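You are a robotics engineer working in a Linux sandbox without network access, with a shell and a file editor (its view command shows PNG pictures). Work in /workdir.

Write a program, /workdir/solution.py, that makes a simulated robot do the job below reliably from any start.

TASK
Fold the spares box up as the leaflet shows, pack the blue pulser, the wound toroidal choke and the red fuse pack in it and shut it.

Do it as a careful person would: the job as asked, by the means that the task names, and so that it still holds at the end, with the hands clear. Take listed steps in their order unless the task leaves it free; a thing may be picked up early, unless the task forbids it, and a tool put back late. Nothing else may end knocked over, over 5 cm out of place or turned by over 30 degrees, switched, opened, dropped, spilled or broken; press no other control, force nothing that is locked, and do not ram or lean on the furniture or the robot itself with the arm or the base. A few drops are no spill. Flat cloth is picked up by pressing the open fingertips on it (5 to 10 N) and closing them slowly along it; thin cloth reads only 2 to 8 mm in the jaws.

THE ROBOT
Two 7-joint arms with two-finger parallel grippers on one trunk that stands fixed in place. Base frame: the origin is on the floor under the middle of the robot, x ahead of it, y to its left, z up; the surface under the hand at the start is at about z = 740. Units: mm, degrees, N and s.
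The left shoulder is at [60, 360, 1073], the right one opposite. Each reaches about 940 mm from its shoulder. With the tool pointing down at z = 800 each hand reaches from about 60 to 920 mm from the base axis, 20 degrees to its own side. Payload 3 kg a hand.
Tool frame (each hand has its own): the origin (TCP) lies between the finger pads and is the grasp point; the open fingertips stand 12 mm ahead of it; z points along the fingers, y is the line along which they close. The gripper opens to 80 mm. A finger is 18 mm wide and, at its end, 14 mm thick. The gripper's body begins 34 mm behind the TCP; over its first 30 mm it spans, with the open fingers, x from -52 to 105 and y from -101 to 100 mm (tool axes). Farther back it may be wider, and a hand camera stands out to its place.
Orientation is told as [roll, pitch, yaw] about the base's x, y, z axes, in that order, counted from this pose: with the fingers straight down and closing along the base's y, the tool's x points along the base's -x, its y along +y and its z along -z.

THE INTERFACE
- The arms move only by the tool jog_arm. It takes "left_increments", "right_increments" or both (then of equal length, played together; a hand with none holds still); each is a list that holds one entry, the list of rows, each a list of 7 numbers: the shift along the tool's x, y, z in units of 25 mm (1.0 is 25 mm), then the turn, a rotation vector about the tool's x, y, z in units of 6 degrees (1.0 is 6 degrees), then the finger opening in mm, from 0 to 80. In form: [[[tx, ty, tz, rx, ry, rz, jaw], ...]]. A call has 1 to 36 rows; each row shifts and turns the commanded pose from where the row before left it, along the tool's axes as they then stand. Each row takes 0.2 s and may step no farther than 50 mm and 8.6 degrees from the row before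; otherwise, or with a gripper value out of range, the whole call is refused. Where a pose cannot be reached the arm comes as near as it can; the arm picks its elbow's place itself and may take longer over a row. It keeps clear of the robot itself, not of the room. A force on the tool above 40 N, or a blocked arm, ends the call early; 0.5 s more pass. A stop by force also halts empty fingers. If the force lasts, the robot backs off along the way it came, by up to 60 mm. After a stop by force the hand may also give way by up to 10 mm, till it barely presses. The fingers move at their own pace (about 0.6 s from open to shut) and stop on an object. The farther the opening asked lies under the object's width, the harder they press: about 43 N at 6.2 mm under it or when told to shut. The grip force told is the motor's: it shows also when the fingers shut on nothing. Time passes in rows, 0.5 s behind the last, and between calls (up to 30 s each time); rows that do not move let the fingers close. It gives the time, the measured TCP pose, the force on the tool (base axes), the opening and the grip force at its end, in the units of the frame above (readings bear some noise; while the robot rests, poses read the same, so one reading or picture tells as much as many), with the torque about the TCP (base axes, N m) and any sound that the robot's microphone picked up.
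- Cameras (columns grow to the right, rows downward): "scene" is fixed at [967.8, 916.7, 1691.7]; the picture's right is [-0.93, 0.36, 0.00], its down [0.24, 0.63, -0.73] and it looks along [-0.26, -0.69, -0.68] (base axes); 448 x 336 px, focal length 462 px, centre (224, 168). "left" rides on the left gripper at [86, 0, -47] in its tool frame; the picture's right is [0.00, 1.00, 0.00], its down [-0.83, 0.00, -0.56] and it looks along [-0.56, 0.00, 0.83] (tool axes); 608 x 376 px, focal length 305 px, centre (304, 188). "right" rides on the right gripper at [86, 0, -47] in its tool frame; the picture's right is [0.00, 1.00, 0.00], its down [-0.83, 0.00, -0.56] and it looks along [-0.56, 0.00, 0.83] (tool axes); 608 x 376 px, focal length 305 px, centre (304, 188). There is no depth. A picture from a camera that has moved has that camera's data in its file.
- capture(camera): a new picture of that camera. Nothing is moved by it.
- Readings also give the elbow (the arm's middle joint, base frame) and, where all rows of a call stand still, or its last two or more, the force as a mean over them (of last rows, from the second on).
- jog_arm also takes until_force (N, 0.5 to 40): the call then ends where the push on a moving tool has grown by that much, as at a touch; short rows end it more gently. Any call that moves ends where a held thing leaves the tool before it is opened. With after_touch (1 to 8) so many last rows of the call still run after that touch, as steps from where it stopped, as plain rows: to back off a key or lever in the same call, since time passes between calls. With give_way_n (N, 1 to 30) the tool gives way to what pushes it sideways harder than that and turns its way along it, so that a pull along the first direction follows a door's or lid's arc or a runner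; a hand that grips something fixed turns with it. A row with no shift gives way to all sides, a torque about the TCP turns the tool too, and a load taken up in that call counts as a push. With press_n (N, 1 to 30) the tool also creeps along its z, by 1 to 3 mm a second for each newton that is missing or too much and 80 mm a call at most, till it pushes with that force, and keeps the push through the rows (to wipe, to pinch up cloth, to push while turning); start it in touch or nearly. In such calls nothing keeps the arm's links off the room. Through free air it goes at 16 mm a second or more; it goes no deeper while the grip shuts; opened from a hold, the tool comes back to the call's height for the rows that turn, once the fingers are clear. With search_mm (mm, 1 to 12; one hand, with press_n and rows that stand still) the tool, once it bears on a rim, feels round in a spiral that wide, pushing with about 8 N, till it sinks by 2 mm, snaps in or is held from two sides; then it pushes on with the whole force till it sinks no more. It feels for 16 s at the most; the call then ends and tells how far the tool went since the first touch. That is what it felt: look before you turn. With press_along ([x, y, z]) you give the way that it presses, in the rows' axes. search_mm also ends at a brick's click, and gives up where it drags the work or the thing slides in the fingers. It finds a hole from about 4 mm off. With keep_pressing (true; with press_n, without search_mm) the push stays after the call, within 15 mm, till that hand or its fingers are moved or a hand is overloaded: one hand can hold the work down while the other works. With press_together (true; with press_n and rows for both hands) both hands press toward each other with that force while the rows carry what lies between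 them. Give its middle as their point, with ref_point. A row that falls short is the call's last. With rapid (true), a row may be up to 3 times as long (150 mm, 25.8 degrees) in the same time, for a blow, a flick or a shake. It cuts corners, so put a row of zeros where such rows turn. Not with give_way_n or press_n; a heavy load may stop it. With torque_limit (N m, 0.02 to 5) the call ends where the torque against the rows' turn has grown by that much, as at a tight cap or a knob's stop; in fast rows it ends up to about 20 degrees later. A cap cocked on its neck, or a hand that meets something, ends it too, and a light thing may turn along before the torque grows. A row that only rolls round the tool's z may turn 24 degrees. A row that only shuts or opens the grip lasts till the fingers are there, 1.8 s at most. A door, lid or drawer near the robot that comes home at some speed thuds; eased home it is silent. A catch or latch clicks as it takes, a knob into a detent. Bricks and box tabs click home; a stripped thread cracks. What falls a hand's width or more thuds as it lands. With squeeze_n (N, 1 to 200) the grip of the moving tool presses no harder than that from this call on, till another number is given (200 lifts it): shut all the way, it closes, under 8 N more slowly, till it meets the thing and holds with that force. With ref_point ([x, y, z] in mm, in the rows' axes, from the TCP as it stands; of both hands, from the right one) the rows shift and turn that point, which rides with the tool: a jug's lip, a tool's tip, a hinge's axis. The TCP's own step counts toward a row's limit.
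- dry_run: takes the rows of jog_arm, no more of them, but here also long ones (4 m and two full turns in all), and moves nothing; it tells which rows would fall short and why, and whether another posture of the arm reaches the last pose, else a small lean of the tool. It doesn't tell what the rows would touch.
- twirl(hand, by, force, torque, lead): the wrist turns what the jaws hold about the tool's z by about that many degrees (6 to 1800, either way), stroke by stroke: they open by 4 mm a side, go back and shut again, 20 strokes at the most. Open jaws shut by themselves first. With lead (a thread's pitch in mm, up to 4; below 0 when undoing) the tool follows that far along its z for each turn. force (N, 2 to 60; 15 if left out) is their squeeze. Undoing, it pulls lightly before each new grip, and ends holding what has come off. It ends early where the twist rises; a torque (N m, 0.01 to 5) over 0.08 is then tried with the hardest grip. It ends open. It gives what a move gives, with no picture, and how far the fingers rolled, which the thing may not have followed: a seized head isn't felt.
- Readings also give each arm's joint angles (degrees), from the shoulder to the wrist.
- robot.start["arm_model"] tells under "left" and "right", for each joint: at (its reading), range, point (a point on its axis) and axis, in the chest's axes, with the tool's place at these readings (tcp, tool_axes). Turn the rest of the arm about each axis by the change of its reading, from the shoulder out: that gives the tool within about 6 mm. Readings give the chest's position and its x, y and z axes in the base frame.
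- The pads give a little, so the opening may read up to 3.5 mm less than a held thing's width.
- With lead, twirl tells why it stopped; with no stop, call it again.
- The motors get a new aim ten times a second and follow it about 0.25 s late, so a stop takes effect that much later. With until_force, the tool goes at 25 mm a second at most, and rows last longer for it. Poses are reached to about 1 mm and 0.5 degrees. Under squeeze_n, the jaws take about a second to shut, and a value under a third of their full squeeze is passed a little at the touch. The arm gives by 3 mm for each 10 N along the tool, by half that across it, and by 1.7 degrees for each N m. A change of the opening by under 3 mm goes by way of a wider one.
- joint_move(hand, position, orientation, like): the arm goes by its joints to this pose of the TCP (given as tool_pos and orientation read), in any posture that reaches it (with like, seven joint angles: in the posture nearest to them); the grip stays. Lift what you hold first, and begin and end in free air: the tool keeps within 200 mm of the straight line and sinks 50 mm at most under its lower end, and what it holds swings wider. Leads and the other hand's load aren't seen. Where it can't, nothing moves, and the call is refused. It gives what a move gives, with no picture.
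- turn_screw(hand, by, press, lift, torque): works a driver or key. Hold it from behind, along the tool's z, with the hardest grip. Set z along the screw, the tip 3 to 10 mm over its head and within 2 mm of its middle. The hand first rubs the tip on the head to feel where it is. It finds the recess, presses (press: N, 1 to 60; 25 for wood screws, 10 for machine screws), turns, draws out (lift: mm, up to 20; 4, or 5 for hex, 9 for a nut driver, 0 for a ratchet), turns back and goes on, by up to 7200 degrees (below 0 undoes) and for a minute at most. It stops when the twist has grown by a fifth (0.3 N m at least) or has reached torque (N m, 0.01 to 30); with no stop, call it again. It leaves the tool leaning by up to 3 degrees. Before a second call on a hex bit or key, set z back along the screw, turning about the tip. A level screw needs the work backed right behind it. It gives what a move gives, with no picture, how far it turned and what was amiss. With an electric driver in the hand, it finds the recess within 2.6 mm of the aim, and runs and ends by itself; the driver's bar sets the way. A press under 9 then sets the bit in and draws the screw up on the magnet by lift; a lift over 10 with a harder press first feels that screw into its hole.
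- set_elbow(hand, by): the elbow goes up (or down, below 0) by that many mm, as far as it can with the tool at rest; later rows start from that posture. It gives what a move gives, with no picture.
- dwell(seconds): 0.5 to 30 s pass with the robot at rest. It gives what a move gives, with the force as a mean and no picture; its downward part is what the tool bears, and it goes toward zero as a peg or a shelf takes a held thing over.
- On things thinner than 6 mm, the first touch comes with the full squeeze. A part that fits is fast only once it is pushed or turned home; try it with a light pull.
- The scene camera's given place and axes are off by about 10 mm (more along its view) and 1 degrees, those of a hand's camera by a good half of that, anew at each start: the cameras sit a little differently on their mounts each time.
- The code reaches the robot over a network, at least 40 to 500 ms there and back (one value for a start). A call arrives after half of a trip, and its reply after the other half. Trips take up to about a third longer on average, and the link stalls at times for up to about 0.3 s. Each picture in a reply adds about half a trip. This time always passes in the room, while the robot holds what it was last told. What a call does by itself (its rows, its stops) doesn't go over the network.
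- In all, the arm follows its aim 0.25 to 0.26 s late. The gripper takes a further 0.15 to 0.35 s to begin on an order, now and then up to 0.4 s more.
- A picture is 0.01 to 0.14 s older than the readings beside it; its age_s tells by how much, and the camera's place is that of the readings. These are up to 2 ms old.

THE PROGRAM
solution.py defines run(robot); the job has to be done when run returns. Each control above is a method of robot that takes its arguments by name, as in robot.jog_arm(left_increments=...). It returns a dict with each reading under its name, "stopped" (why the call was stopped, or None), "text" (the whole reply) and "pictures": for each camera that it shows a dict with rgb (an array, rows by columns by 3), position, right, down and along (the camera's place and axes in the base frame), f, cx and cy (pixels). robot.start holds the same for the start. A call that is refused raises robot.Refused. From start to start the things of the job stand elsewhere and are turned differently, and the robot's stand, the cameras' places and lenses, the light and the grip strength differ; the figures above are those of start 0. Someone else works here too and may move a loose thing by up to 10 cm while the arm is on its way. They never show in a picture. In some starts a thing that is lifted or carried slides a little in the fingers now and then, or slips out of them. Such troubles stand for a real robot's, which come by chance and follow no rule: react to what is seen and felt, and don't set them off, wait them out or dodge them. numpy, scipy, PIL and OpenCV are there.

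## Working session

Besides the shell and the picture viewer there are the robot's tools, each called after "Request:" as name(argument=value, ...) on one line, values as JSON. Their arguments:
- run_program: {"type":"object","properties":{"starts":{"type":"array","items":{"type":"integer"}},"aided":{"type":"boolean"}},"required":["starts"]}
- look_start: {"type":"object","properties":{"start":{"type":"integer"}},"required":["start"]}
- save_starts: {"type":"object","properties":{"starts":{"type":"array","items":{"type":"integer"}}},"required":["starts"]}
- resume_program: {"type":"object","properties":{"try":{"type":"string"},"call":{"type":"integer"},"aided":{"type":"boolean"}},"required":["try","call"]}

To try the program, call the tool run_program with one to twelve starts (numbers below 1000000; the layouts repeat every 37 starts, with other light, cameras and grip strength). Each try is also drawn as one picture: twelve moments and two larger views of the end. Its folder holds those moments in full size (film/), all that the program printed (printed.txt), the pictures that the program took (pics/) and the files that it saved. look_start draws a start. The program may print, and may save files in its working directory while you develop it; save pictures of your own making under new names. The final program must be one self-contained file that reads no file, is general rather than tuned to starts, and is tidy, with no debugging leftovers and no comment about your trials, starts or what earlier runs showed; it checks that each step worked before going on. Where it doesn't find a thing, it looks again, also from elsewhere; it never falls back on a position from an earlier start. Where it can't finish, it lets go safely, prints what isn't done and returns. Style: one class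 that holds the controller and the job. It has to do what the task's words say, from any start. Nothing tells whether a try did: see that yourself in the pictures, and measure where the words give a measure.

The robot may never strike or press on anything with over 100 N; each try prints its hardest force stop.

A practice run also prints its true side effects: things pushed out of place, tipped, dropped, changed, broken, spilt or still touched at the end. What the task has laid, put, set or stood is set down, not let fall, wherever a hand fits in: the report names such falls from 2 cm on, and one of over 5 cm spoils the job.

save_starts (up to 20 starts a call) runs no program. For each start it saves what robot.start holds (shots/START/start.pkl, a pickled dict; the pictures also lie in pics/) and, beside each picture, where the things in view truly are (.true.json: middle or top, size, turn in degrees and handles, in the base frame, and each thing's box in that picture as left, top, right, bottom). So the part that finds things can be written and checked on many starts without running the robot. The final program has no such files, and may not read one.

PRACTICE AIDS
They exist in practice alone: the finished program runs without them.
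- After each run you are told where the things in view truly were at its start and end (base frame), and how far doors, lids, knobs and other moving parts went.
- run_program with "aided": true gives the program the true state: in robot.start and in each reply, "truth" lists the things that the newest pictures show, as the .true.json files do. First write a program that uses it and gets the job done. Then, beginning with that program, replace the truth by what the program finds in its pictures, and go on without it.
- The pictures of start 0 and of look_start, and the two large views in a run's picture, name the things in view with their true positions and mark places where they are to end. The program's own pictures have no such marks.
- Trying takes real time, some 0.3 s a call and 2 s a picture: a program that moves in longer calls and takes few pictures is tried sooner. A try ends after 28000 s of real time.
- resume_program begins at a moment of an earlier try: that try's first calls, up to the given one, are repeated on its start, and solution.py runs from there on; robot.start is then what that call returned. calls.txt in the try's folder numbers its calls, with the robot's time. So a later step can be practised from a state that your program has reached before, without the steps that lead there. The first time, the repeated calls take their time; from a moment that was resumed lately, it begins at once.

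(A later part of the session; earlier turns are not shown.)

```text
truly, at the start (base frame, mm): spares box middle [503.0, 60.0, 741.0], turned -24.0 degrees; blue pulser middle [933.0, 292.0, 750.0], turned -18.0 degrees; spares box inside top [503.0, 62.0, 743.0], turned -24.0 degrees; wound toroidal choke middle [752.0, 45.0, 750.0], turned -107.0 degrees; red fuse pack middle [605.0, -214.0, 750.0], turned 125.0 degrees; spares box left lid wing middle [499.0, 286.0, 741.0], turned to 0.0 degrees (shut 90.0, open 0.0); spares box left back ear middle [449.0, 197.0, 741.0], turned to 0.0 degrees (shut 90.0, open 0.0); spares box lid middle [585.0, 244.0, 741.0], turned to -0.0 degrees (shut 90.0, open 0.0); spares box right front ear middle [556.0, -79.0, 741.0], turned to -0.0 degrees (shut 90.0, open 0.0); spares box inner wall middle [438.0, -83.0, 741.0], turned to -0.0 degrees (shut 90.0, open 0.0); spares box back wall middle [545.0, 155.0, 741.0], turned to -0.0 degrees (shut 90.0, open 0.0); spares box wall top middle [449.0, -59.0, 741.0], turned to -0.0 degrees (shut 90.0, open 0.0); spares box front wall middle [460.0, -34.0, 741.0], turned to -0.0 degrees (shut 90.0, open 0.0); spares box lid flap middle [623.0, 329.0, 741.0], turned to 0.0 degrees (shut 90.0, open 0.0); spares box left side middle [406.0, 104.0, 741.0], turned to 0.0 degrees (shut 90.0, open 0.0); spares box right lid wing middle [673.0, 208.0, 741.0], turned to 0.0 degrees (shut 90.0, open 0.0)
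truly, at the end (base frame, mm): spares box wall top middle [446.0, -89.0, 790.0], turned to 83.5 degrees (shut 90.0, open 0.0); spares box lid middle [482.0, -16.0, 788.0], turned to 91.9 degrees (shut 90.0, open 0.0); spares box lid flap middle [449.0, -82.0, 767.0], turned to 88.1 degrees (shut 90.0, open 0.0); spares box inner wall middle [448.0, -86.0, 767.0], turned to 95.6 degrees (shut 90.0, open 0.0); spares box front wall middle [445.0, -92.0, 766.0], turned to 89.4 degrees (shut 90.0, open 0.0); spares box back wall middle [514.0, 51.0, 766.0], turned to 89.2 degrees (shut 90.0, open 0.0); spares box right lid wing middle [548.0, -51.0, 770.0], turned to 98.2 degrees (shut 90.0, open 0.0); spares box right side middle [553.0, -57.0, 766.0], turned to 90.0 degrees (shut 90.0, open 0.0); spares box left lid wing middle [414.0, 14.0, 770.0], turned to 98.4 degrees (shut 90.0, open 0.0); spares box left side middle [406.0, 15.0, 766.0], turned to 89.3 degrees (shut 90.0, open 0.0); leaflet middle [910.0, -70.0, 873.0], turned -129.0 degrees
truly, parts that move: spares box left lid wing turns from 90 (shut) to 0 (open) degrees: 0 at the start, 0 to 172 on the way, 98.4 at the end; spares box left back ear turns from 90 (shut) to 0 (open) degrees: 0 at the start, -40.8 to 97.1 on the way, 89.5 at the end; spares box lid turns from 90 (shut) to 0 (open) degrees: -0 at the start, -0.5 to 91.9 on the way, 91.9 at the end; spares box right front ear turns from 90 (shut) to 0 (open) degrees: -0 at the start, -38.5 to 90.7 on the way, 89.6 at the end; spares box inner wall turns from 90 (shut) to 0 (open) degrees: -0 at the start, -0.1 to 134.2 on the way, 95.6 at the end; spares box back wall turns from 90 (shut) to 0 (open) degrees: -0 at the start, -0.7 to 90.5 on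 the way, 89.2 at the end; spares box wall top turns from 90 (shut) to 0 (open) degrees: -0 at the start, -0 to 87.4 on the way, 83.5 at the end; spares box front wall turns from 90 (shut) to 0 (open) degrees: -0 at the start, -0.3 to 90.6 on the way, 89.4 at the end

start 499: the program ran to its end; ended at 650 s after 262 calls; force stops 3, the hardest at 40 N; side effects: none; picture: runs/170_start499/film.png
truly, at the start (base frame, mm): spares box middle [608.0, 199.0, 741.0], turned -48.0 degrees; blue pulser middle [750.0, 54.0, 750.0], turned -2.0 degrees; spares box inside top [610.0, 201.0, 743.0], turned -48.0 degrees; wound toroidal choke middle [654.0, -23.0, 750.0], turned 31.0 degrees; red fuse pack middle [758.0, -168.0, 750.0], turned -35.0 degrees; spares box left back ear middle [615.0, 347.0, 741.0], turned to 0.0 degrees (shut 90.0, open 0.0); spares box left side middle [538.0, 278.0, 741.0], turned to 0.0 degrees (shut 90.0, open 0.0); spares box left lid wing middle [698.0, 406.0, 741.0], turned to 0.0 degrees (shut 90.0, open 0.0); spares box back wall middle [685.0, 268.0, 741.0], turned to -0.0 degrees (shut 90.0, open 0.0); spares box left front ear middle [460.0, 209.0, 741.0], turned to -0.0 degrees (shut 90.0, open 0.0); spares box lid middle [759.0, 333.0, 741.0], turned to 0.0 degrees (shut 90.0, open 0.0); spares box front wall middle [531.0, 131.0, 741.0], turned to -0.0 degrees (shut 90.0, open 0.0); spares box right back ear middle [755.0, 189.0, 741.0], turned to 0.0 degrees (shut 90.0, open 0.0); spares box wall top middle [511.0, 113.0, 741.0], turned to -0.0 degrees (shut 90.0, open 0.0); spares box lid flap middle [829.0, 395.0, 741.0], turned to 0.0 degrees (shut 90.0, open 0.0); spares box right front ear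 middle [600.0, 51.0, 741.0], turned to -0.0 degrees (shut 90.0, open 0.0)
truly, at the end (base frame, mm): spares box middle [446.0, 45.0, 741.0], turned -46.0 degrees; spares box wall top middle [392.0, -8.0, 790.0], turned to 83.2 degrees (shut 90.0, open 0.0); spares box lid middle [450.0, 49.0, 789.0], turned to 91.7 degrees (shut 90.0, open 0.0); spares box lid flap middle [397.0, -2.0, 768.0], turned to 88.3 degrees (shut 90.0, open 0.0); spares box inner wall middle [395.0, -5.0, 767.0], turned to 95.9 degrees (shut 90.0, open 0.0); spares box front wall middle [389.0, -10.0, 766.0], turned to 89.4 degrees (shut 90.0, open 0.0); spares box back wall middle [503.0, 101.0, 766.0], turned to 89.0 degrees (shut 90.0, open 0.0); spares box right lid wing middle [500.0, -6.0, 770.0], turned to 98.8 degrees (shut 90.0, open 0.0); spares box right side middle [503.0, -13.0, 766.0], turned to 90.2 degrees (shut 90.0, open 0.0); spares box left lid wing middle [397.0, 100.0, 770.0], turned to 98.8 degrees (shut 90.0, open 0.0); spares box left side middle [389.0, 104.0, 766.0], turned to 89.2 degrees (shut 90.0, open 0.0)
truly, parts that move: spares box left back ear turns from 90 (shut) to 0 (open) degrees: 0 at the start, -54.5 to 97.1 on the way, 89.5 at the end; spares box left side turns from 90 (shut) to 0 (open) degrees: 0 at the start, 0 to 153.8 on the way, 89.2 at the end; spares box left lid wing turns from 90 (shut) to 0 (open) degrees: 0 at the start, 0 to 172 on the way, 98.8 at the end; spares box back wall turns from 90 (shut) to 0 (open) degrees: -0 at the start, -1.1 to 90.5 on the way, 89 at the end; spares box left front ear turns from 90 (shut) to 0 (open) degrees: -0 at the start, -54.5 to 91.1 on the way, 89.6 at the end; spares box lid turns from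 90 (shut) to 0 (open) degrees: 0 at the start, -0.7 to 91.7 on the way, 91.7 at the end; spares box front wall turns from 90 (shut) to 0 (open) degrees: -0 at the start, -0.2 to 90.7 on the way, 89.4 at the end; spares box right back ear turns from 90 (shut) to 0 (open) degrees: 0 at the start, -47.4 to 97.2 on the way, 89.5 at the end

start 500: the program ran to its end; ended at 760 s after 315 calls; force stops 1, the hardest at 40 N; side effects: none; picture: runs/170_start500/film.png
truly, at the start (base frame, mm): spares box middle [517.0, -79.0, 741.0], turned -102.0 degrees; blue pulser middle [907.0, -284.0, 750.0], turned -36.0 degrees; spares box inside top [518.0, -80.0, 743.0], turned -102.0 degrees; wound toroidal choke middle [746.0, -296.0, 750.0], turned -26.0 degrees; red fuse pack middle [328.0, -269.0, 750.0], turned 66.0 degrees; leaflet middle [541.0, -489.0, 873.0], turned -173.0 degrees; spares box left side middle [539.0, 24.0, 741.0], turned to -0.0 degrees (shut 90.0, open 0.0); spares box left front ear middle [437.0, 46.0, 741.0], turned to -0.0 degrees (shut 90.0, open 0.0); spares box left back ear middle [639.0, 2.0, 741.0], turned to 0.0 degrees (shut 90.0, open 0.0); spares box front wall middle [416.0, -57.0, 741.0], turned to -0.0 degrees (shut 90.0, open 0.0); spares box back wall middle [618.0, -101.0, 741.0], turned to -0.0 degrees (shut 90.0, open 0.0); spares box wall top middle [389.0, -52.0, 741.0], turned to -0.0 degrees (shut 90.0, open 0.0); spares box left lid wing middle [737.0, -29.0, 741.0], turned to 0.0 degrees (shut 90.0, open 0.0); spares box inner wall middle [363.0, -46.0, 741.0], turned to 0.0 degrees (shut 90.0, open 0.0); spares box lid middle [713.0, -122.0, 741.0], turned to 0.0 degrees (shut 90.0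, open 0.0); spares box right side middle [494.0, -183.0, 741.0], turned to 0.0 degrees (shut 90.0, open 0.0)
truly, at the end (base frame, mm): spares box wall top middle [285.0, -34.0, 790.0], turned to 83.3 degrees (shut 90.0, open 0.0); spares box lid middle [367.0, -47.0, 789.0], turned to 92.8 degrees (shut 90.0, open 0.0); spares box lid flap middle [293.0, -35.0, 769.0], turned to 86.8 degrees (shut 90.0, open 0.0); spares box inner wall middle [289.0, -34.0, 767.0], turned to 95.8 degrees (shut 90.0, open 0.0); spares box front wall middle [282.0, -33.0, 766.0], turned to 89.4 degrees (shut 90.0, open 0.0); spares box right lid wing middle [353.0, -119.0, 771.0], turned to 99.2 degrees (shut 90.0, open 0.0); spares box right side middle [347.0, -126.0, 766.0], turned to 91.0 degrees (shut 90.0, open 0.0); spares box back wall middle [440.0, -58.0, 766.0], turned to 87.4 degrees (shut 90.0, open 0.0); spares box left lid wing middle [376.0, 27.0, 771.0], turned to 99.4 degrees (shut 90.0, open 0.0); spares box left side middle [373.0, 35.0, 766.0], turned to 89.4 degrees (shut 90.0, open 0.0)
truly, parts that move: spares box left side turns from 90 (shut) to 0 (open) degrees: -0 at the start, -0 to 150.5 on the way, 89.4 at the end; spares box left front ear turns from 90 (shut) to 0 (open) degrees: -0 at the start, -42.8 to 90.1 on the way, 89.6 at the end; spares box left back ear turns from 90 (shut) to 0 (open) degrees: 0 at the start, -42.8 to 95.4 on the way, 89.4 at the end; spares box front wall turns from 90 (shut) to 0 (open) degrees: -0 at the start, -0.2 to 90.6 on the way, 89.4 at the end; spares box back wall turns from 90 (shut) to 0 (open) degrees: -0 at the start, -0.7 to 90.5 on the way, 87.4 at the end; spares box wall top turns from 90 (shut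) to 0 (open) degrees: -0 at the start, -0 to 88.8 on the way, 83.3 at the end; spares box left lid wing turns from 90 (shut) to 0 (open) degrees: 0 at the start, 0 to 172 on the way, 99.4 at the end; spares box inner wall turns from 90 (shut) to 0 (open) degrees: 0 at the start, 0 to 135.5 on the way, 95.8 at the end

start 501: the program ran to its end; ended at 627 s after 297 calls; force stops 0; side effects: none; picture: runs/170_start501/film.png
truly, at the start (base frame, mm): spares box middle [504.0, -36.0, 741.0], turned -112.0 degrees; blue pulser middle [821.0, -183.0, 750.0], turned 78.0 degrees; spares box inside top [506.0, -37.0, 743.0], turned -112.0 degrees; wound toroidal choke middle [586.0, -227.0, 750.0], turned -120.0 degrees; red fuse pack middle [439.0, -223.0, 750.0], turned -123.0 degrees; leaflet middle [607.0, -408.0, 873.0], turned 174.0 degrees; spares box left front ear middle [448.0, 102.0, 741.0], turned to -0.0 degrees (shut 90.0, open 0.0); spares box left side middle [545.0, 62.0, 741.0], turned to 0.0 degrees (shut 90.0, open 0.0); spares box front wall middle [409.0, 3.0, 741.0], turned to -0.0 degrees (shut 90.0, open 0.0); spares box wall top middle [384.0, 14.0, 741.0], turned to -0.0 degrees (shut 90.0, open 0.0); spares box inner wall middle [359.0, 24.0, 741.0], turned to 0.0 degrees (shut 90.0, open 0.0); spares box left back ear middle [640.0, 22.0, 741.0], turned to 0.0 degrees (shut 90.0, open 0.0); spares box back wall middle [600.0, -75.0, 741.0], turned to -0.0 degrees (shut 90.0, open 0.0); spares box right front ear middle [367.0, -93.0, 741.0], turned to -0.0 degrees (shut 90.0, open 0.0); spares box right side middle [464.0, -134.0, 741.0], turned to 0.0 degrees (shut 90.0, open 0.0); spares box right back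 ear middle [559.0, -173.0, 741.0], turned to 0.0 degrees (shut 90.0, open 0.0)
truly, at the end (base frame, mm): spares box wall top middle [400.0, 15.0, 790.0], turned to 84.1 degrees (shut 90.0, open 0.0); spares box lid middle [475.0, -18.0, 789.0], turned to 92.4 degrees (shut 90.0, open 0.0); spares box lid flap middle [407.0, 11.0, 768.0], turned to 87.5 degrees (shut 90.0, open 0.0); spares box inner wall middle [404.0, 13.0, 767.0], turned to 95.0 degrees (shut 90.0, open 0.0); spares box front wall middle [397.0, 16.0, 766.0], turned to 89.4 degrees (shut 90.0, open 0.0); spares box back wall middle [543.0, -48.0, 766.0], turned to 88.3 degrees (shut 90.0, open 0.0); spares box left lid wing middle [503.0, 51.0, 770.0], turned to 98.5 degrees (shut 90.0, open 0.0); spares box left side middle [502.0, 59.0, 766.0], turned to 89.5 degrees (shut 90.0, open 0.0); spares box right lid wing middle [443.0, -85.0, 770.0], turned to 98.5 degrees (shut 90.0, open 0.0); spares box right side middle [437.0, -91.0, 766.0], turned to 89.3 degrees (shut 90.0, open 0.0); leaflet middle [607.0, -408.0, 873.0], turned 174.0 degrees
truly, parts that move: spares box left front ear turns from 90 (shut) to 0 (open) degrees: -0 at the start, -56.7 to 91.3 on the way, 89.6 at the end; spares box left side turns from 90 (shut) to 0 (open) degrees: 0 at the start, 0 to 154.4 on the way, 89.5 at the end; spares box front wall turns from 90 (shut) to 0 (open) degrees: -0 at the start, -0.3 to 90.7 on the way, 89.4 at the end; spares box wall top turns from 90 (shut) to 0 (open) degrees: -0 at the start, -0 to 89.4 on the way, 84.1 at the end; spares box inner wall turns from 90 (shut) to 0 (open) degrees: 0 at the start, 0 to 128.4 on the way, 95 at the end; spares box left back ear turns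 from 90 (shut) to 0 (open) degrees: 0 at the start, -56.6 to 99.5 on the way, 89.5 at the end; spares box back wall turns from 90 (shut) to 0 (open) degrees: -0 at the start, -0.7 to 90.5 on the way, 88.3 at the end; spares box right front ear turns from 90 (shut) to 0 (open) degrees: -0 at the start, -50.4 to 90.5 on the way, 89.6 at the end

start 502: the program ran to its end; ended at 603 s after 273 calls; force stops 1, the hardest at 40 N; side effects: none; picture: runs/170_start502/film.png
truly, at the start (base frame, mm): spares box middle [513.0, 12.0, 741.0], turned -72.0 degrees; blue pulser middle [695.0, -188.0, 750.0], turned -53.0 degrees; spares box inside top [515.0, 13.0, 743.0], turned -72.0 degrees; wound toroidal choke middle [572.0, -169.0, 750.0], turned -125.0 degrees; red fuse pack middle [488.0, -209.0, 750.0], turned 124.0 degrees; leaflet middle [537.0, -390.0, 873.0], turned -171.0 degrees; spares box left side middle [480.0, 113.0, 741.0], turned to 0.0 degrees (shut 90.0, open 0.0); spares box left front ear middle [381.0, 80.0, 741.0], turned to -0.0 degrees (shut 90.0, open 0.0); spares box front wall middle [415.0, -20.0, 741.0], turned to -0.0 degrees (shut 90.0, open 0.0); spares box left back ear middle [578.0, 145.0, 741.0], turned to 0.0 degrees (shut 90.0, open 0.0); spares box back wall middle [611.0, 45.0, 741.0], turned to -0.0 degrees (shut 90.0, open 0.0); spares box wall top middle [389.0, -28.0, 741.0], turned to -0.0 degrees (shut 90.0, open 0.0); spares box inner wall middle [363.0, -37.0, 741.0], turned to 0.0 degrees (shut 90.0, open 0.0); spares box right side middle [546.0, -88.0, 741.0], turned to -0.0 degrees (shut 90.0, open 0.0); spares box right front ear middle [446.0, -121.0, 741.0], turned to -0.0 degrees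 (shut 90.0, open 0.0); spares box right back ear middle [644.0, -56.0, 741.0], turned to 0.0 degrees (shut 90.0, open 0.0)
truly, at the end (base frame, mm): spares box wall top middle [410.0, -40.0, 790.0], turned to 85.6 degrees (shut 90.0, open 0.0); spares box lid middle [487.0, -10.0, 788.0], turned to 92.8 degrees (shut 90.0, open 0.0); spares box lid flap middle [418.0, -37.0, 768.0], turned to 87.0 degrees (shut 90.0, open 0.0); spares box inner wall middle [414.0, -39.0, 766.0], turned to 93.5 degrees (shut 90.0, open 0.0); spares box front wall middle [407.0, -41.0, 766.0], turned to 89.4 degrees (shut 90.0, open 0.0); spares box back wall middle [556.0, 17.0, 766.0], turned to 88.0 degrees (shut 90.0, open 0.0); spares box right lid wing middle [512.0, -80.0, 770.0], turned to 98.6 degrees (shut 90.0, open 0.0); spares box right side middle [511.0, -88.0, 766.0], turned to 89.6 degrees (shut 90.0, open 0.0); spares box left lid wing middle [458.0, 58.0, 770.0], turned to 98.4 degrees (shut 90.0, open 0.0); spares box left side middle [451.0, 64.0, 766.0], turned to 89.3 degrees (shut 90.0, open 0.0); leaflet middle [537.0, -390.0, 873.0], turned -171.0 degrees; small toroid middle [972.0, 45.0, 757.0], turned 180.0 degrees
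truly, parts that move: spares box left side turns from 90 (shut) to 0 (open) degrees: 0 at the start, 0 to 152.4 on the way, 89.3 at the end; spares box left front ear turns from 90 (shut) to 0 (open) degrees: -0 at the start, -50.1 to 90.2 on the way, 89.6 at the end; spares box front wall turns from 90 (shut) to 0 (open) degrees: -0 at the start, -0.2 to 90.7 on the way, 89.4 at the end; spares box left back ear turns from 90 (shut) to 0 (open) degrees: 0 at the start, -50.1 to 97.1 on the way, 89.4 at the end; spares box back wall turns from 90 (shut) to 0 (open) degrees: -0 at the start, -0.9 to 90.5 on the way, 88 at the end; spares box wall top turns from 90 (shut) to 0 (open) degrees: -0 at the start, -0 to 91.1 on the way, 85.6 at the end; spares box inner wall turns from 90 (shut) to 0 (open) degrees: 0 at the start, 0 to 136.2 on the way, 93.5 at the end; spares box right side turns from 90 (shut) to 0 (open) degrees: -0 at the start, -0 to 156.2 on the way, 89.6 at the end

start 503: the program ran to its end; ended at 800 s after 325 calls; force stops 1, the hardest at 40 N; side effects: none; picture: runs/170_start503/film.png
truly, at the start (base frame, mm): spares box middle [417.0, 5.0, 741.0], turned -65.0 degrees; blue pulser middle [834.0, -250.0, 750.0], turned 176.0 degrees; wound toroidal choke middle [573.0, -161.0, 750.0], turned 178.0 degrees; red fuse pack middle [294.0, -193.0, 750.0], turned -1.0 degrees; leaflet middle [508.0, -371.0, 873.0], turned 179.0 degrees; spares box lid flap middle [683.0, 132.0, 741.0], turned to 0.0 degrees (shut 90.0, open 0.0); spares box lid middle [599.0, 91.0, 741.0], turned to -0.0 degrees (shut 90.0, open 0.0); spares box left lid wing middle [561.0, 179.0, 741.0], turned to 0.0 degrees (shut 90.0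, open 0.0); spares box right lid wing middle [642.0, 7.0, 741.0], turned to 0.0 degrees (shut 90.0, open 0.0); spares box back wall middle [510.0, 49.0, 741.0], turned to -0.0 degrees (shut 90.0, open 0.0); spares box left back ear middle [464.0, 144.0, 741.0], turned to 0.0 degrees (shut 90.0, open 0.0); spares box right back ear middle [555.0, -46.0, 741.0], turned to 0.0 degrees (shut 90.0, open 0.0); small toroid middle [922.0, 45.0, 757.0], turned 180.0 degrees; spares box right side middle [462.0, -90.0, 741.0], turned to -0.0 degrees (shut 90.0, open 0.0); spares box left side middle [372.0, 101.0, 741.0], turned to 0.0 degrees (shut 90.0, open 0.0); spares box right front ear middle [367.0, -135.0, 741.0], turned to -0.0 degrees (shut 90.0, open 0.0)
truly, at the end (base frame, mm): spares box wall top middle [363.0, -32.0, 790.0], turned to 84.8 degrees (shut 90.0, open 0.0); spares box lid middle [436.0, 8.0, 789.0], turned to 92.6 degrees (shut 90.0, open 0.0); spares box lid flap middle [370.0, -28.0, 770.0], turned to 87.0 degrees (shut 90.0, open 0.0); spares box inner wall middle [366.0, -30.0, 766.0], turned to 94.3 degrees (shut 90.0, open 0.0); spares box front wall middle [360.0, -33.0, 766.0], turned to 89.4 degrees (shut 90.0, open 0.0); spares box back wall middle [500.0, 44.0, 766.0], turned to 87.4 degrees (shut 90.0, open 0.0); spares box right lid wing middle [469.0, -58.0, 771.0], turned to 99.0 degrees (shut 90.0, open 0.0); spares box right side middle [469.0, -66.0, 766.0], turned to 90.1 degrees (shut 90.0, open 0.0); spares box left lid wing middle [398.0, 72.0, 771.0], turned to 99.4 degrees (shut 90.0, open 0.0); spares box left side middle [390.0, 77.0, 766.0], turned to 89.5 degrees (shut 90.0, open 0.0); leaflet middle [508.0, -371.0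, 873.0], turned 179.0 degrees; small toroid middle [922.0, 45.0, 757.0], turned 180.0 degrees
truly, parts that move: spares box lid flap turns from 90 (shut) to 0 (open) degrees: 0 at the start, 0 to 113.4 on the way, 87 at the end; spares box lid turns from 90 (shut) to 0 (open) degrees: -0 at the start, -0.3 to 92.6 on the way, 92.6 at the end; spares box left lid wing turns from 90 (shut) to 0 (open) degrees: 0 at the start, -0.4 to 172 on the way, 99.4 at the end; spares box right lid wing turns from 90 (shut) to 0 (open) degrees: 0 at the start, 0 to 172 on the way, 99 at the end; spares box back wall turns from 90 (shut) to 0 (open) degrees: -0 at the start, -0.9 to 90.5 on the way, 87.4 at the end; spares box left back ear turns from 90 (shut) to 0 (open) degrees: 0 at the start, -52.6 to 97.3 on the way, 89.4 at the end; spares box right back ear turns from 90 (shut) to 0 (open) degrees: 0 at the start, -56.3 to 98 on the way, 89.4 at the end; spares box right side turns from 90 (shut) to 0 (open) degrees: -0 at the start, -0 to 154.2 on the way, 90.1 at the end
packing the blue pulser: stopped in row 3 (right hand): the held thing left the tool
packing the wound toroidal choke: stopped in row 1 (right hand): the held thing left the tool
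```

```bash
cd /workdir && for d in runs/170_*; do echo "$d: $(cat $d/printed.txt | tr '\n' '|')"; done; ls runs/170_start503/film runs/170_start503/pics | head -120
```

```text
runs/170_start492: 
runs/170_start493: 
runs/170_start494: 
runs/170_start495: 
runs/170_start496: 
runs/170_start497: 
runs/170_start498: 
runs/170_start499: 
runs/170_start500: 
runs/170_start501: 
runs/170_start502: 
runs/170_start503: packing the blue pulser: stopped in row 3 (right hand): the held thing left the tool|packing the wound toroidal choke: stopped in row 1 (right hand): the held thing left the tool|
runs/170_start503/film:
00_0s.png
01_47s.png
02_72s.png
03_121s.png
04_188s.png
05_241s.png
06_338s.png
07_425s.png
08_563s.png
09_701s.png
10_756s.png
11_800s.png

runs/170_start503/pics:
000_left.json
000_left.png
000_right.json
000_right.png
000_scene.json
000_scene.png
005_left.json
005_left.png
006_right.json
006_right.png
009_left.json
009_left.png
010_right.json
010_right.png
016_left.json
016_left.png
017_right.json
017_right.png
031_left.json
031_left.png
032_right.json
032_right.png
049_left.json
049_left.png
050_right.json
050_right.png
059_left.json
059_left.png
060_right.json
060_right.png
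071_left.json
071_left.png
072_right.json
072_right.png
083_left.json
083_left.png
084_right.json
084_right.png
096_left.json
096_left.png
097_right.json
097_right.png
110_left.json
110_left.png
111_right.json
111_right.png
123_left.json
123_left.png
124_right.json
124_right.png
132_left.json
132_left.png
133_right.json
133_right.png
162_left.json
162_left.png
163_right.json
163_right.png
168_left.json
168_left.png
169_right.json
169_right.png
182_left.json
182_left.png
183_right.json
183_right.png
203_left.json
203_left.png
204_right.json
204_right.png
217_left.json
217_left.png
218_right.json
218_right.png
222_left.json
222_left.png
223_right.json
223_right.png
233_left.json
233_left.png
234_right.json
234_right.png
235_scene.json
235_scene.png
245_right.json
245_right.png
256_left.json
256_left.png
257_right.json
257_right.png
258_scene.json
258_scene.png
260_right.json
260_right.png
274_right.json
274_right.png
277_left.json
277_left.png
278_right.json
278_right.png
279_scene.json
279_scene.png
285_right.json
285_right.png
295_left.json
```

View /workdir/runs/170_start503/film.png

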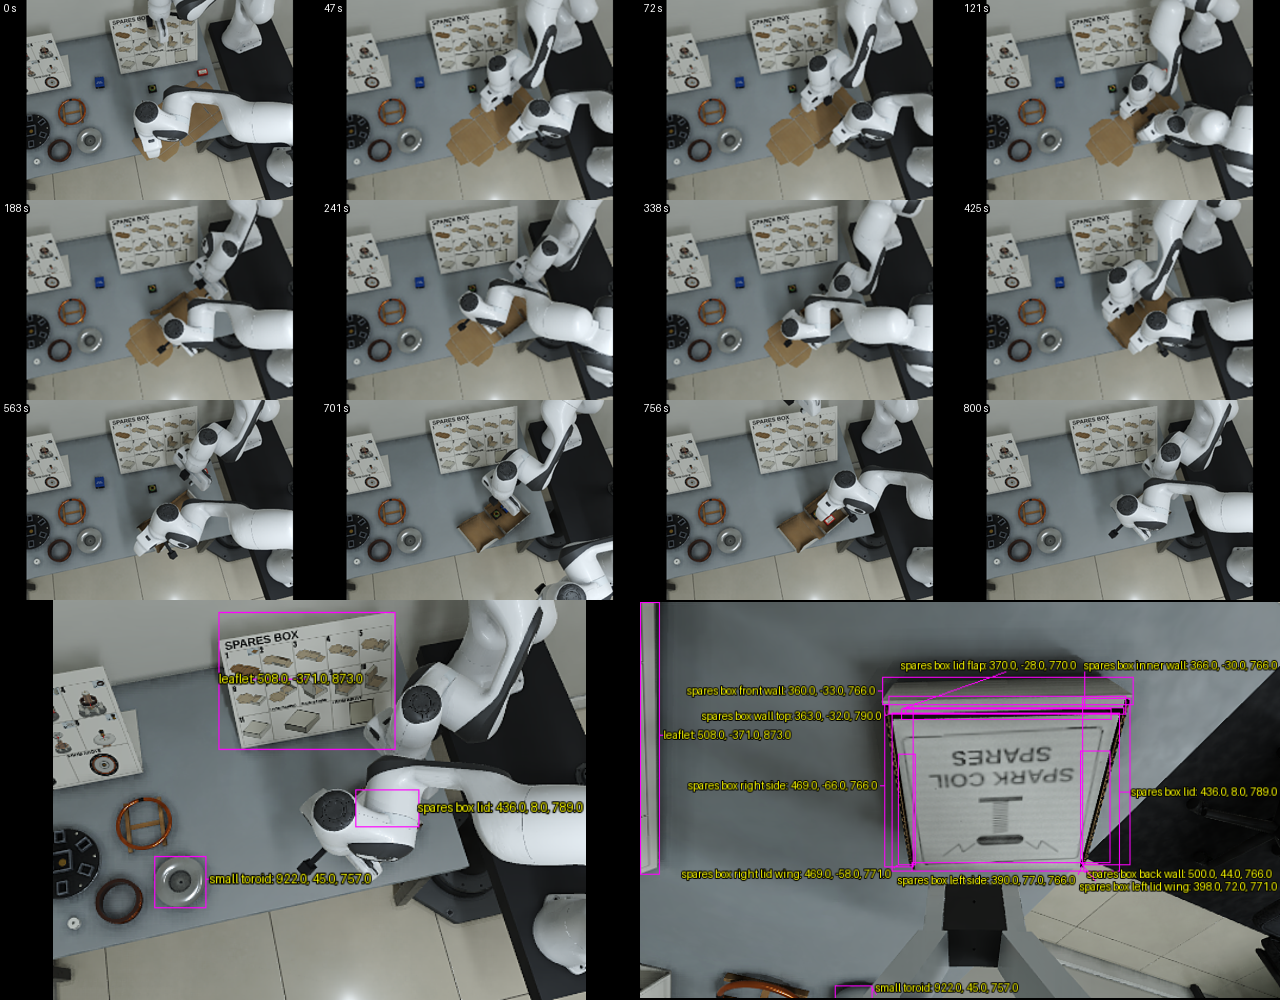

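Request:
run_program(starts=[504,505,507,508,510,511,512,513,514,515,516,517])

```text
start 504: the program ran to its end; ended at 612 s after 278 calls; force stops 0; side effects: none; picture: runs/171_start504/film.png
truly, at the start (base frame, mm): spares box middle [525.0, 0.0, 741.0], turned -70.0 degrees; blue pulser middle [599.0, -208.0, 750.0], turned 85.0 degrees; spares box inside top [526.0, 1.0, 743.0], turned -70.0 degrees; wound toroidal choke middle [836.0, -74.0, 750.0], turned 24.0 degrees; red fuse pack middle [513.0, -249.0, 750.0], turned 12.0 degrees; spares box left side middle [489.0, 100.0, 741.0], turned to 0.0 degrees (shut 90.0, open 0.0); spares box left back ear middle [586.0, 134.0, 741.0], turned to 0.0 degrees (shut 90.0, open 0.0); spares box back wall middle [622.0, 35.0, 741.0], turned to -0.0 degrees (shut 90.0, open 0.0); leaflet middle [670.0, -408.0, 873.0], turned 178.0 degrees; spares box left front ear middle [390.0, 64.0, 741.0], turned to -0.0 degrees (shut 90.0, open 0.0); spares box front wall middle [427.0, -35.0, 741.0], turned to -0.0 degrees (shut 90.0, open 0.0); spares box right front ear middle [462.0, -135.0, 741.0], turned to -0.0 degrees (shut 90.0, open 0.0); spares box left lid wing middle [685.0, 159.0, 741.0], turned to 0.0 degrees (shut 90.0, open 0.0); spares box wall top middle [402.0, -44.0, 741.0], turned to -0.0 degrees (shut 90.0, open 0.0); spares box lid middle [714.0, 68.0, 741.0], turned to -0.0 degrees (shut 90.0, open 0.0); spares box right side middle [560.0, -99.0, 741.0], turned to -0.0 degrees (shut 90.0, open 0.0)
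truly, at the end (base frame, mm): spares box middle [490.0, -26.0, 741.0], turned -69.0 degrees; spares box wall top middle [419.0, -54.0, 790.0], turned to 82.8 degrees (shut 90.0, open 0.0); spares box lid middle [496.0, -24.0, 786.0], turned to 94.0 degrees (shut 90.0, open 0.0); spares box inner wall middle [422.0, -52.0, 767.0], turned to 96.3 degrees (shut 90.0, open 0.0); spares box front wall middle [416.0, -55.0, 766.0], turned to 89.4 degrees (shut 90.0, open 0.0); spares box lid flap middle [426.0, -51.0, 764.0], turned to 85.9 degrees (shut 90.0, open 0.0); spares box back wall middle [564.0, 2.0, 766.0], turned to 88.4 degrees (shut 90.0, open 0.0); spares box right lid wing middle [520.0, -94.0, 768.0], turned to 98.6 degrees (shut 90.0, open 0.0); spares box right side middle [519.0, -102.0, 766.0], turned to 90.4 degrees (shut 90.0, open 0.0); spares box left lid wing middle [467.0, 45.0, 768.0], turned to 98.4 degrees (shut 90.0, open 0.0); spares box left side middle [460.0, 50.0, 766.0], turned to 89.5 degrees (shut 90.0, open 0.0); leaflet middle [670.0, -408.0, 873.0], turned 178.0 degrees
truly, parts that move: spares box left side turns from 90 (shut) to 0 (open) degrees: 0 at the start, 0 to 150.8 on the way, 89.5 at the end; spares box left back ear turns from 90 (shut) to 0 (open) degrees: 0 at the start, -44 to 95.2 on the way, 89.5 at the end; spares box back wall turns from 90 (shut) to 0 (open) degrees: -0 at the start, -1.2 to 90.5 on the way, 88.4 at the end; spares box left front ear turns from 90 (shut) to 0 (open) degrees: -0 at the start, -44 to 90.7 on the way, 89.6 at the end; spares box front wall turns from 90 (shut) to 0 (open) degrees: -0 at the start, -0.2 to 90.7 on the way, 89.4 at the end; spares box right front ear turns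 from 90 (shut) to 0 (open) degrees: -0 at the start, -63.2 to 90.7 on the way, 89.6 at the end; spares box left lid wing turns from 90 (shut) to 0 (open) degrees: 0 at the start, -0.1 to 172 on the way, 98.4 at the end; spares box wall top turns from 90 (shut) to 0 (open) degrees: -0 at the start, -0 to 88.7 on the way, 82.8 at the end

start 505: the program ran to its end; ended at 600 s after 268 calls; force stops 0; side effects: none; picture: runs/171_start505/film.png
truly, at the start (base frame, mm): spares box middle [611.0, 152.0, 741.0], turned -62.0 degrees; blue pulser middle [796.0, 35.0, 750.0], turned 28.0 degrees; spares box inside top [613.0, 153.0, 743.0], turned -62.0 degrees; wound toroidal choke middle [757.0, -169.0, 750.0], turned 102.0 degrees; red fuse pack middle [742.0, -64.0, 750.0], turned 167.0 degrees; spares box right front ear middle [569.0, 9.0, 741.0], turned to -0.0 degrees (shut 90.0, open 0.0); spares box left side middle [561.0, 245.0, 741.0], turned to -0.0 degrees (shut 90.0, open 0.0); spares box inner wall middle [472.0, 77.0, 741.0], turned to 0.0 degrees (shut 90.0, open 0.0); spares box left back ear middle [652.0, 293.0, 741.0], turned to 0.0 degrees (shut 90.0, open 0.0); spares box wall top middle [496.0, 90.0, 741.0], turned to -0.0 degrees (shut 90.0, open 0.0); spares box back wall middle [702.0, 201.0, 741.0], turned to -0.0 degrees (shut 90.0, open 0.0); spares box left front ear middle [469.0, 195.0, 741.0], turned to -0.0 degrees (shut 90.0, open 0.0); spares box front wall middle [520.0, 103.0, 741.0], turned to -0.0 degrees (shut 90.0, open 0.0); spares box right side middle [661.0, 59.0, 741.0], turned to 0.0 degrees (shut 90.0, open 0.0); spares box left lid wing middle [746.0, 332.0, 741.0], turned to 0.0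 degrees (shut 90.0, open 0.0); spares box lid middle [789.0, 247.0, 741.0], turned to 0.0 degrees (shut 90.0, open 0.0)
truly, at the end (base frame, mm): spares box wall top middle [422.0, 24.0, 790.0], turned to 85.1 degrees (shut 90.0, open 0.0); spares box lid middle [493.0, 67.0, 788.0], turned to 93.4 degrees (shut 90.0, open 0.0); spares box lid flap middle [429.0, 28.0, 768.0], turned to 86.3 degrees (shut 90.0, open 0.0); spares box inner wall middle [426.0, 26.0, 766.0], turned to 94.0 degrees (shut 90.0, open 0.0); spares box front wall middle [420.0, 22.0, 766.0], turned to 89.4 degrees (shut 90.0, open 0.0); spares box back wall middle [555.0, 106.0, 766.0], turned to 87.5 degrees (shut 90.0, open 0.0); spares box right lid wing middle [530.0, 3.0, 770.0], turned to 98.5 degrees (shut 90.0, open 0.0); spares box right side middle [530.0, -6.0, 766.0], turned to 89.9 degrees (shut 90.0, open 0.0); spares box left lid wing middle [451.0, 129.0, 770.0], turned to 98.0 degrees (shut 90.0, open 0.0); spares box left side middle [444.0, 133.0, 766.0], turned to 89.4 degrees (shut 90.0, open 0.0)
truly, parts that move: spares box right front ear turns from 90 (shut) to 0 (open) degrees: -0 at the start, -55.3 to 90.7 on the way, 89.6 at the end; spares box left side turns from 90 (shut) to 0 (open) degrees: -0 at the start, -0 to 150.3 on the way, 89.4 at the end; spares box inner wall turns from 90 (shut) to 0 (open) degrees: 0 at the start, 0 to 137.9 on the way, 94 at the end; spares box left back ear turns from 90 (shut) to 0 (open) degrees: 0 at the start, -41.9 to 96.9 on the way, 89.4 at the end; spares box wall top turns from 90 (shut) to 0 (open) degrees: -0 at the start, -0 to 89.2 on the way, 85.1 at the end; spares box back wall turns from 90 (shut)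 to 0 (open) degrees: -0 at the start, -1.1 to 90.5 on the way, 87.5 at the end; spares box left front ear turns from 90 (shut) to 0 (open) degrees: -0 at the start, -42 to 90.5 on the way, 89.6 at the end; spares box front wall turns from 90 (shut) to 0 (open) degrees: -0 at the start, -0.1 to 90.7 on the way, 89.4 at the end
packing the wound toroidal choke: stopped in row 7 (right hand): the held thing left the tool

start 507: the program ran to its end; ended at 611 s after 280 calls; force stops 0; side effects: none; picture: runs/171_start507/film.png
truly, at the start (base frame, mm): spares box middle [500.0, 28.0, 741.0], turned -80.0 degrees; blue pulser middle [779.0, -253.0, 750.0], turned 70.0 degrees; spares box inside top [501.0, 29.0, 743.0], turned -80.0 degrees; wound toroidal choke middle [560.0, -167.0, 750.0], turned 163.0 degrees; red fuse pack middle [380.0, -193.0, 750.0], turned -108.0 degrees; leaflet middle [480.0, -372.0, 873.0], turned -172.0 degrees; spares box left lid wing middle [684.0, 158.0, 741.0], turned to 0.0 degrees (shut 90.0, open 0.0); spares box left back ear middle [582.0, 150.0, 741.0], turned to 0.0 degrees (shut 90.0, open 0.0); spares box lid middle [698.0, 63.0, 741.0], turned to 0.0 degrees (shut 90.0, open 0.0); spares box back wall middle [601.0, 46.0, 741.0], turned to -0.0 degrees (shut 90.0, open 0.0); spares box lid flap middle [790.0, 80.0, 741.0], turned to 0.0 degrees (shut 90.0, open 0.0); spares box left side middle [481.0, 133.0, 741.0], turned to 0.0 degrees (shut 90.0, open 0.0); spares box right lid wing middle [717.0, -30.0, 741.0], turned to 0.0 degrees (shut 90.0, open 0.0); spares box right back ear middle [619.0, -58.0, 741.0], turned to 0.0 degrees (shut 90.0, open 0.0); spares box left front ear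 middle [378.0, 114.0, 741.0], turned to -0.0 degrees (shut 90.0, open 0.0); small toroid middle [922.0, 45.0, 757.0], turned 180.0 degrees
truly, at the end (base frame, mm): spares box wall top middle [376.0, -8.0, 790.0], turned to 83.1 degrees (shut 90.0, open 0.0); spares box lid middle [455.0, 13.0, 788.0], turned to 92.1 degrees (shut 90.0, open 0.0); spares box lid flap middle [383.0, -6.0, 768.0], turned to 87.8 degrees (shut 90.0, open 0.0); spares box inner wall middle [379.0, -7.0, 767.0], turned to 95.9 degrees (shut 90.0, open 0.0); spares box front wall middle [372.0, -9.0, 766.0], turned to 89.4 degrees (shut 90.0, open 0.0); spares box back wall middle [526.0, 32.0, 766.0], turned to 88.7 degrees (shut 90.0, open 0.0); spares box right lid wing middle [471.0, -59.0, 770.0], turned to 98.6 degrees (shut 90.0, open 0.0); spares box right side middle [470.0, -67.0, 766.0], turned to 90.2 degrees (shut 90.0, open 0.0); spares box left lid wing middle [433.0, 84.0, 770.0], turned to 98.7 degrees (shut 90.0, open 0.0); spares box left side middle [428.0, 91.0, 766.0], turned to 89.3 degrees (shut 90.0, open 0.0); leaflet middle [480.0, -372.0, 873.0], turned -172.0 degrees
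truly, parts that move: spares box left lid wing turns from 90 (shut) to 0 (open) degrees: 0 at the start, -0.1 to 172 on the way, 98.7 at the end; spares box left back ear turns from 90 (shut) to 0 (open) degrees: 0 at the start, -51.2 to 93.8 on the way, 89.5 at the end; spares box lid turns from 90 (shut) to 0 (open) degrees: 0 at the start, -0.3 to 92.1 on the way, 92.1 at the end; spares box back wall turns from 90 (shut) to 0 (open) degrees: -0 at the start, -0.5 to 90.5 on the way, 88.7 at the end; spares box lid flap turns from 90 (shut) to 0 (open) degrees: 0 at the start, 0 to 113.4 on the way, 87.8 at the end; spares box left side turns from 90 (shut) to 0 (open) degrees: 0 at the start, 0 to 152.8 on the way, 89.3 at the end; spares box right lid wing turns from 90 (shut) to 0 (open) degrees: 0 at the start, 0 to 172 on the way, 98.6 at the end; spares box right back ear turns from 90 (shut) to 0 (open) degrees: 0 at the start, -64.5 to 95 on the way, 89.5 at the end

start 508: the program ran to its end; ended at 836 s after 326 calls; force stops 2, the hardest at 40 N; side effects: none; picture: runs/171_start508/film.png
truly, at the start (base frame, mm): spares box middle [665.0, 42.0, 741.0], turned 84.0 degrees; blue pulser middle [840.0, -138.0, 750.0], turned -149.0 degrees; spares box inside top [663.0, 42.0, 743.0], turned 84.0 degrees; wound toroidal choke middle [603.0, -203.0, 750.0], turned 163.0 degrees; red fuse pack middle [482.0, -178.0, 750.0], turned 94.0 degrees; leaflet middle [721.0, -375.0, 873.0], turned 177.0 degrees; spares box right lid wing middle [472.0, 159.0, 741.0], turned to 0.0 degrees (shut 90.0, open 0.0); spares box right back ear middle [574.0, 158.0, 741.0], turned to 0.0 degrees (shut 90.0, open 0.0); spares box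 lid middle [465.0, 64.0, 741.0], turned to -0.0 degrees (shut 90.0, open 0.0); spares box back wall middle [562.0, 53.0, 741.0], turned to -0.0 degrees (shut 90.0, open 0.0); spares box lid flap middle [372.0, 74.0, 741.0], turned to 0.0 degrees (shut 90.0, open 0.0); spares box right side middle [676.0, 147.0, 741.0], turned to -0.0 degrees (shut 90.0, open 0.0); spares box left lid wing middle [451.0, -30.0, 741.0], turned to 0.0 degrees (shut 90.0, open 0.0); spares box left back ear middle [551.0, -52.0, 741.0], turned to 0.0 degrees (shut 90.0, open 0.0); spares box left side middle [653.0, -63.0, 741.0], turned to -0.0 degrees (shut 90.0, open 0.0); spares box right front ear middle [781.0, 135.0, 741.0], turned to -0.0 degrees (shut 90.0, open 0.0)
truly, at the end (base frame, mm): spares box wall top middle [650.0, 53.0, 790.0], turned to 84.4 degrees (shut 90.0, open 0.0); spares box lid middle [567.0, 63.0, 787.0], turned to 94.0 degrees (shut 90.0, open 0.0); spares box inner wall middle [646.0, 54.0, 766.0], turned to 94.7 degrees (shut 90.0, open 0.0); spares box lid flap middle [641.0, 54.0, 766.0], turned to 85.7 degrees (shut 90.0, open 0.0); spares box front wall middle [653.0, 53.0, 766.0], turned to 89.4 degrees (shut 90.0, open 0.0); spares box back wall middle [495.0, 72.0, 766.0], turned to 87.5 degrees (shut 90.0, open 0.0); spares box left lid wing middle [561.0, -11.0, 769.0], turned to 99.0 degrees (shut 90.0, open 0.0); spares box left side middle [564.0, -19.0, 766.0], turned to 89.6 degrees (shut 90.0, open 0.0); spares box right lid wing middle [579.0, 137.0, 769.0], turned to 98.9 degrees (shut 90.0, open 0.0); spares box right side middle [584.0, 143.0, 766.0], turned to 90.2 degrees (shut 90.0, open 0.0); small toroid middle [972.0, 45.0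, 757.0], turned 180.0 degrees; leaflet middle [721.0, -375.0, 873.0], turned 177.0 degrees
truly, parts that move: spares box right lid wing turns from 90 (shut) to 0 (open) degrees: 0 at the start, -1.4 to 172 on the way, 98.9 at the end; spares box right back ear turns from 90 (shut) to 0 (open) degrees: 0 at the start, -39.6 to 97.1 on the way, 89.4 at the end; spares box lid turns from 90 (shut) to 0 (open) degrees: -0 at the start, -0.7 to 94 on the way, 94 at the end; spares box back wall turns from 90 (shut) to 0 (open) degrees: -0 at the start, -1.4 to 90.5 on the way, 87.5 at the end; spares box lid flap turns from 90 (shut) to 0 (open) degrees: 0 at the start, 0 to 119.5 on the way, 85.7 at the end; spares box right side turns from 90 (shut) to 0 (open) degrees: -0 at the start, -0 to 149.8 on the way, 90.2 at the end; spares box left lid wing turns from 90 (shut) to 0 (open) degrees: 0 at the start, 0 to 172 on the way, 99 at the end; spares box left back ear turns from 90 (shut) to 0 (open) degrees: 0 at the start, -61.7 to 99.4 on the way, 89.4 at the end

start 510: the program ran to its end; ended at 779 s after 311 calls; force stops 3, the hardest at 40 N; side effects: none; picture: runs/171_start510/film.png
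truly, at the start (base frame, mm): spares box middle [605.0, 81.0, 741.0], turned -15.0 degrees; blue pulser middle [843.0, 30.0, 750.0], turned -132.0 degrees; spares box inside top [605.0, 82.0, 743.0], turned -15.0 degrees; wound toroidal choke middle [772.0, -35.0, 750.0], turned -105.0 degrees; red fuse pack middle [463.0, -132.0, 750.0], turned -49.0 degrees; leaflet middle [833.0, -201.0, 873.0], turned -138.0 degrees; spares box inner wall middle [565.0, -72.0, 741.0], turned to 0.0 degrees (shut 90.0, open 0.0); spares box right front ear middle [680.0, -48.0, 741.0], turned to -0.0 degrees (shut 90.0, open 0.0); spares box left lid wing middle [564.0, 302.0, 741.0], turned to 0.0 degrees (shut 90.0, open 0.0); spares box wall top middle [572.0, -46.0, 741.0], turned to -0.0 degrees (shut 90.0, open 0.0); spares box left back ear middle [529.0, 207.0, 741.0], turned to 0.0 degrees (shut 90.0, open 0.0); spares box front wall middle [579.0, -19.0, 741.0], turned to -0.0 degrees (shut 90.0, open 0.0); spares box lid middle [655.0, 275.0, 741.0], turned to -0.0 degrees (shut 90.0, open 0.0); spares box back wall middle [631.0, 181.0, 741.0], turned to -0.0 degrees (shut 90.0, open 0.0); spares box lid flap middle [679.0, 366.0, 741.0], turned to 0.0 degrees (shut 90.0, open 0.0); spares box left side middle [502.0, 107.0, 741.0], turned to 0.0 degrees (shut 90.0, open 0.0)
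truly, at the end (base frame, mm): spares box wall top middle [538.0, -184.0, 790.0], turned to 83.9 degrees (shut 90.0, open 0.0); spares box lid middle [562.0, -105.0, 789.0], turned to 92.8 degrees (shut 90.0, open 0.0); spares box lid flap middle [541.0, -177.0, 769.0], turned to 86.8 degrees (shut 90.0, open 0.0); spares box inner wall middle [539.0, -181.0, 767.0], turned to 95.2 degrees (shut 90.0, open 0.0); spares box front wall middle [537.0, -188.0, 766.0], turned to 89.4 degrees (shut 90.0, open 0.0); spares box back wall middle [584.0, -35.0, 766.0], turned to 87.4 degrees (shut 90.0, open 0.0); spares box right lid wing middle [633.0, -130.0, 771.0], turned to 98.7 degrees (shut 90.0, open 0.0); spares box right side middle [638.0, -136.0, 766.0], turned to 90.1 degrees (shut 90.0, open 0.0); spares box left lid wing middle [491.0, -86.0, 771.0], turned to 98.9 degrees (shut 90.0, open 0.0); spares box left side middle [482.0, -88.0, 766.0], turned to 89.3 degrees (shut 90.0, open 0.0); leaflet middle [835.0, -202.0, 873.0], turned -138.0 degrees
truly, parts that move: spares box inner wall turns from 90 (shut) to 0 (open) degrees: 0 at the start, 0 to 138.4 on the way, 95.2 at the end; spares box right front ear turns from 90 (shut) to 0 (open) degrees: -0 at the start, -30.5 to 95.5 on the way, 89.6 at the end; spares box left lid wing turns from 90 (shut) to 0 (open) degrees: 0 at the start, -0.1 to 172 on the way, 98.9 at the end; spares box wall top turns from 90 (shut) to 0 (open) degrees: -0 at the start, -0 to 87.7 on the way, 83.9 at the end; spares box left back ear turns from 90 (shut) to 0 (open) degrees: 0 at the start, -44 to 100.9 on the way, 89.4 at the end; spares box front wall turns from 90 (shut) to 0 (open) degrees: -0 at the start, -0.2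 to 90.7 on the way, 89.4 at the end; spares box lid turns from 90 (shut) to 0 (open) degrees: -0 at the start, -0.3 to 92.8 on the way, 92.8 at the end; spares box back wall turns from 90 (shut) to 0 (open) degrees: -0 at the start, -1.1 to 90.5 on the way, 87.4 at the end

start 511: the program ran to its end; ended at 633 s after 302 calls; force stops 2, the hardest at 40 N; side effects: none; picture: runs/171_start511/film.png
truly, at the start (base frame, mm): spares box middle [506.0, 39.0, 741.0], turned -77.0 degrees; blue pulser middle [861.0, 107.0, 750.0], turned 12.0 degrees; spares box inside top [508.0, 40.0, 743.0], turned -77.0 degrees; wound toroidal choke middle [670.0, -108.0, 750.0], turned 26.0 degrees; red fuse pack middle [565.0, -218.0, 750.0], turned 1.0 degrees; spares box left side middle [482.0, 142.0, 741.0], turned to -0.0 degrees (shut 90.0, open 0.0); spares box left back ear middle [583.0, 165.0, 741.0], turned to 0.0 degrees (shut 90.0, open 0.0); spares box back wall middle [607.0, 62.0, 741.0], turned to -0.0 degrees (shut 90.0, open 0.0); spares box left front ear middle [380.0, 119.0, 741.0], turned to -0.0 degrees (shut 90.0, open 0.0); spares box left lid wing middle [684.0, 178.0, 741.0], turned to 0.0 degrees (shut 90.0, open 0.0); spares box front wall middle [405.0, 16.0, 741.0], turned to -0.0 degrees (shut 90.0, open 0.0); spares box lid middle [702.0, 84.0, 741.0], turned to 0.0 degrees (shut 90.0, open 0.0); spares box wall top middle [379.0, 10.0, 741.0], turned to -0.0 degrees (shut 90.0, open 0.0); spares box right side middle [529.0, -64.0, 741.0], turned to 0.0 degrees (shut 90.0, open 0.0); spares box inner wall middle [352.0, 4.0, 741.0], turned to 0.0 degrees (shut 90.0, open 0.0); spares box right back ear middle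 [630.0, -41.0, 741.0], turned to 0.0 degrees (shut 90.0, open 0.0)
truly, at the end (base frame, mm): spares box wall top middle [362.0, -8.0, 790.0], turned to 85.5 degrees (shut 90.0, open 0.0); spares box lid middle [441.0, 16.0, 791.0], turned to 91.8 degrees (shut 90.0, open 0.0); spares box lid flap middle [370.0, -6.0, 772.0], turned to 87.7 degrees (shut 90.0, open 0.0); spares box inner wall middle [365.0, -7.0, 766.0], turned to 93.6 degrees (shut 90.0, open 0.0); spares box front wall middle [359.0, -9.0, 766.0], turned to 89.4 degrees (shut 90.0, open 0.0); spares box right lid wing middle [460.0, -56.0, 772.0], turned to 98.4 degrees (shut 90.0, open 0.0); spares box back wall middle [511.0, 38.0, 766.0], turned to 87.3 degrees (shut 90.0, open 0.0); spares box right side middle [458.0, -64.0, 766.0], turned to 89.6 degrees (shut 90.0, open 0.0); spares box left lid wing middle [416.0, 86.0, 772.0], turned to 98.3 degrees (shut 90.0, open 0.0); spares box left side middle [410.0, 92.0, 766.0], turned to 89.6 degrees (shut 90.0, open 0.0); leaflet middle [918.0, -98.0, 873.0], turned -140.0 degrees
truly, parts that move: spares box left side turns from 90 (shut) to 0 (open) degrees: -0 at the start, -0 to 155.3 on the way, 89.6 at the end; spares box left back ear turns from 90 (shut) to 0 (open) degrees: 0 at the start, -60 to 95.8 on the way, 89.4 at the end; spares box back wall turns from 90 (shut) to 0 (open) degrees: -0 at the start, -0.7 to 90.5 on the way, 87.3 at the end; spares box left front ear turns from 90 (shut) to 0 (open) degrees: -0 at the start, -60.1 to 91.8 on the way, 89.6 at the end; spares box left lid wing turns from 90 (shut) to 0 (open) degrees: 0 at the start, 0 to 172 on the way, 98.3 at the end; spares box front wall turns from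 90 (shut) to 0 (open) degrees: -0 at the start, -0.2 to 90.7 on the way, 89.4 at the end; spares box lid turns from 90 (shut) to 0 (open) degrees: 0 at the start, -0.4 to 91.8 on the way, 91.8 at the end; spares box wall top turns from 90 (shut) to 0 (open) degrees: -0 at the start, -0 to 89.3 on the way, 85.5 at the end

start 512: the program ran to its end; ended at 729 s after 295 calls; force stops 1, the hardest at 40 N; side effects: none; picture: runs/171_start512/film.png
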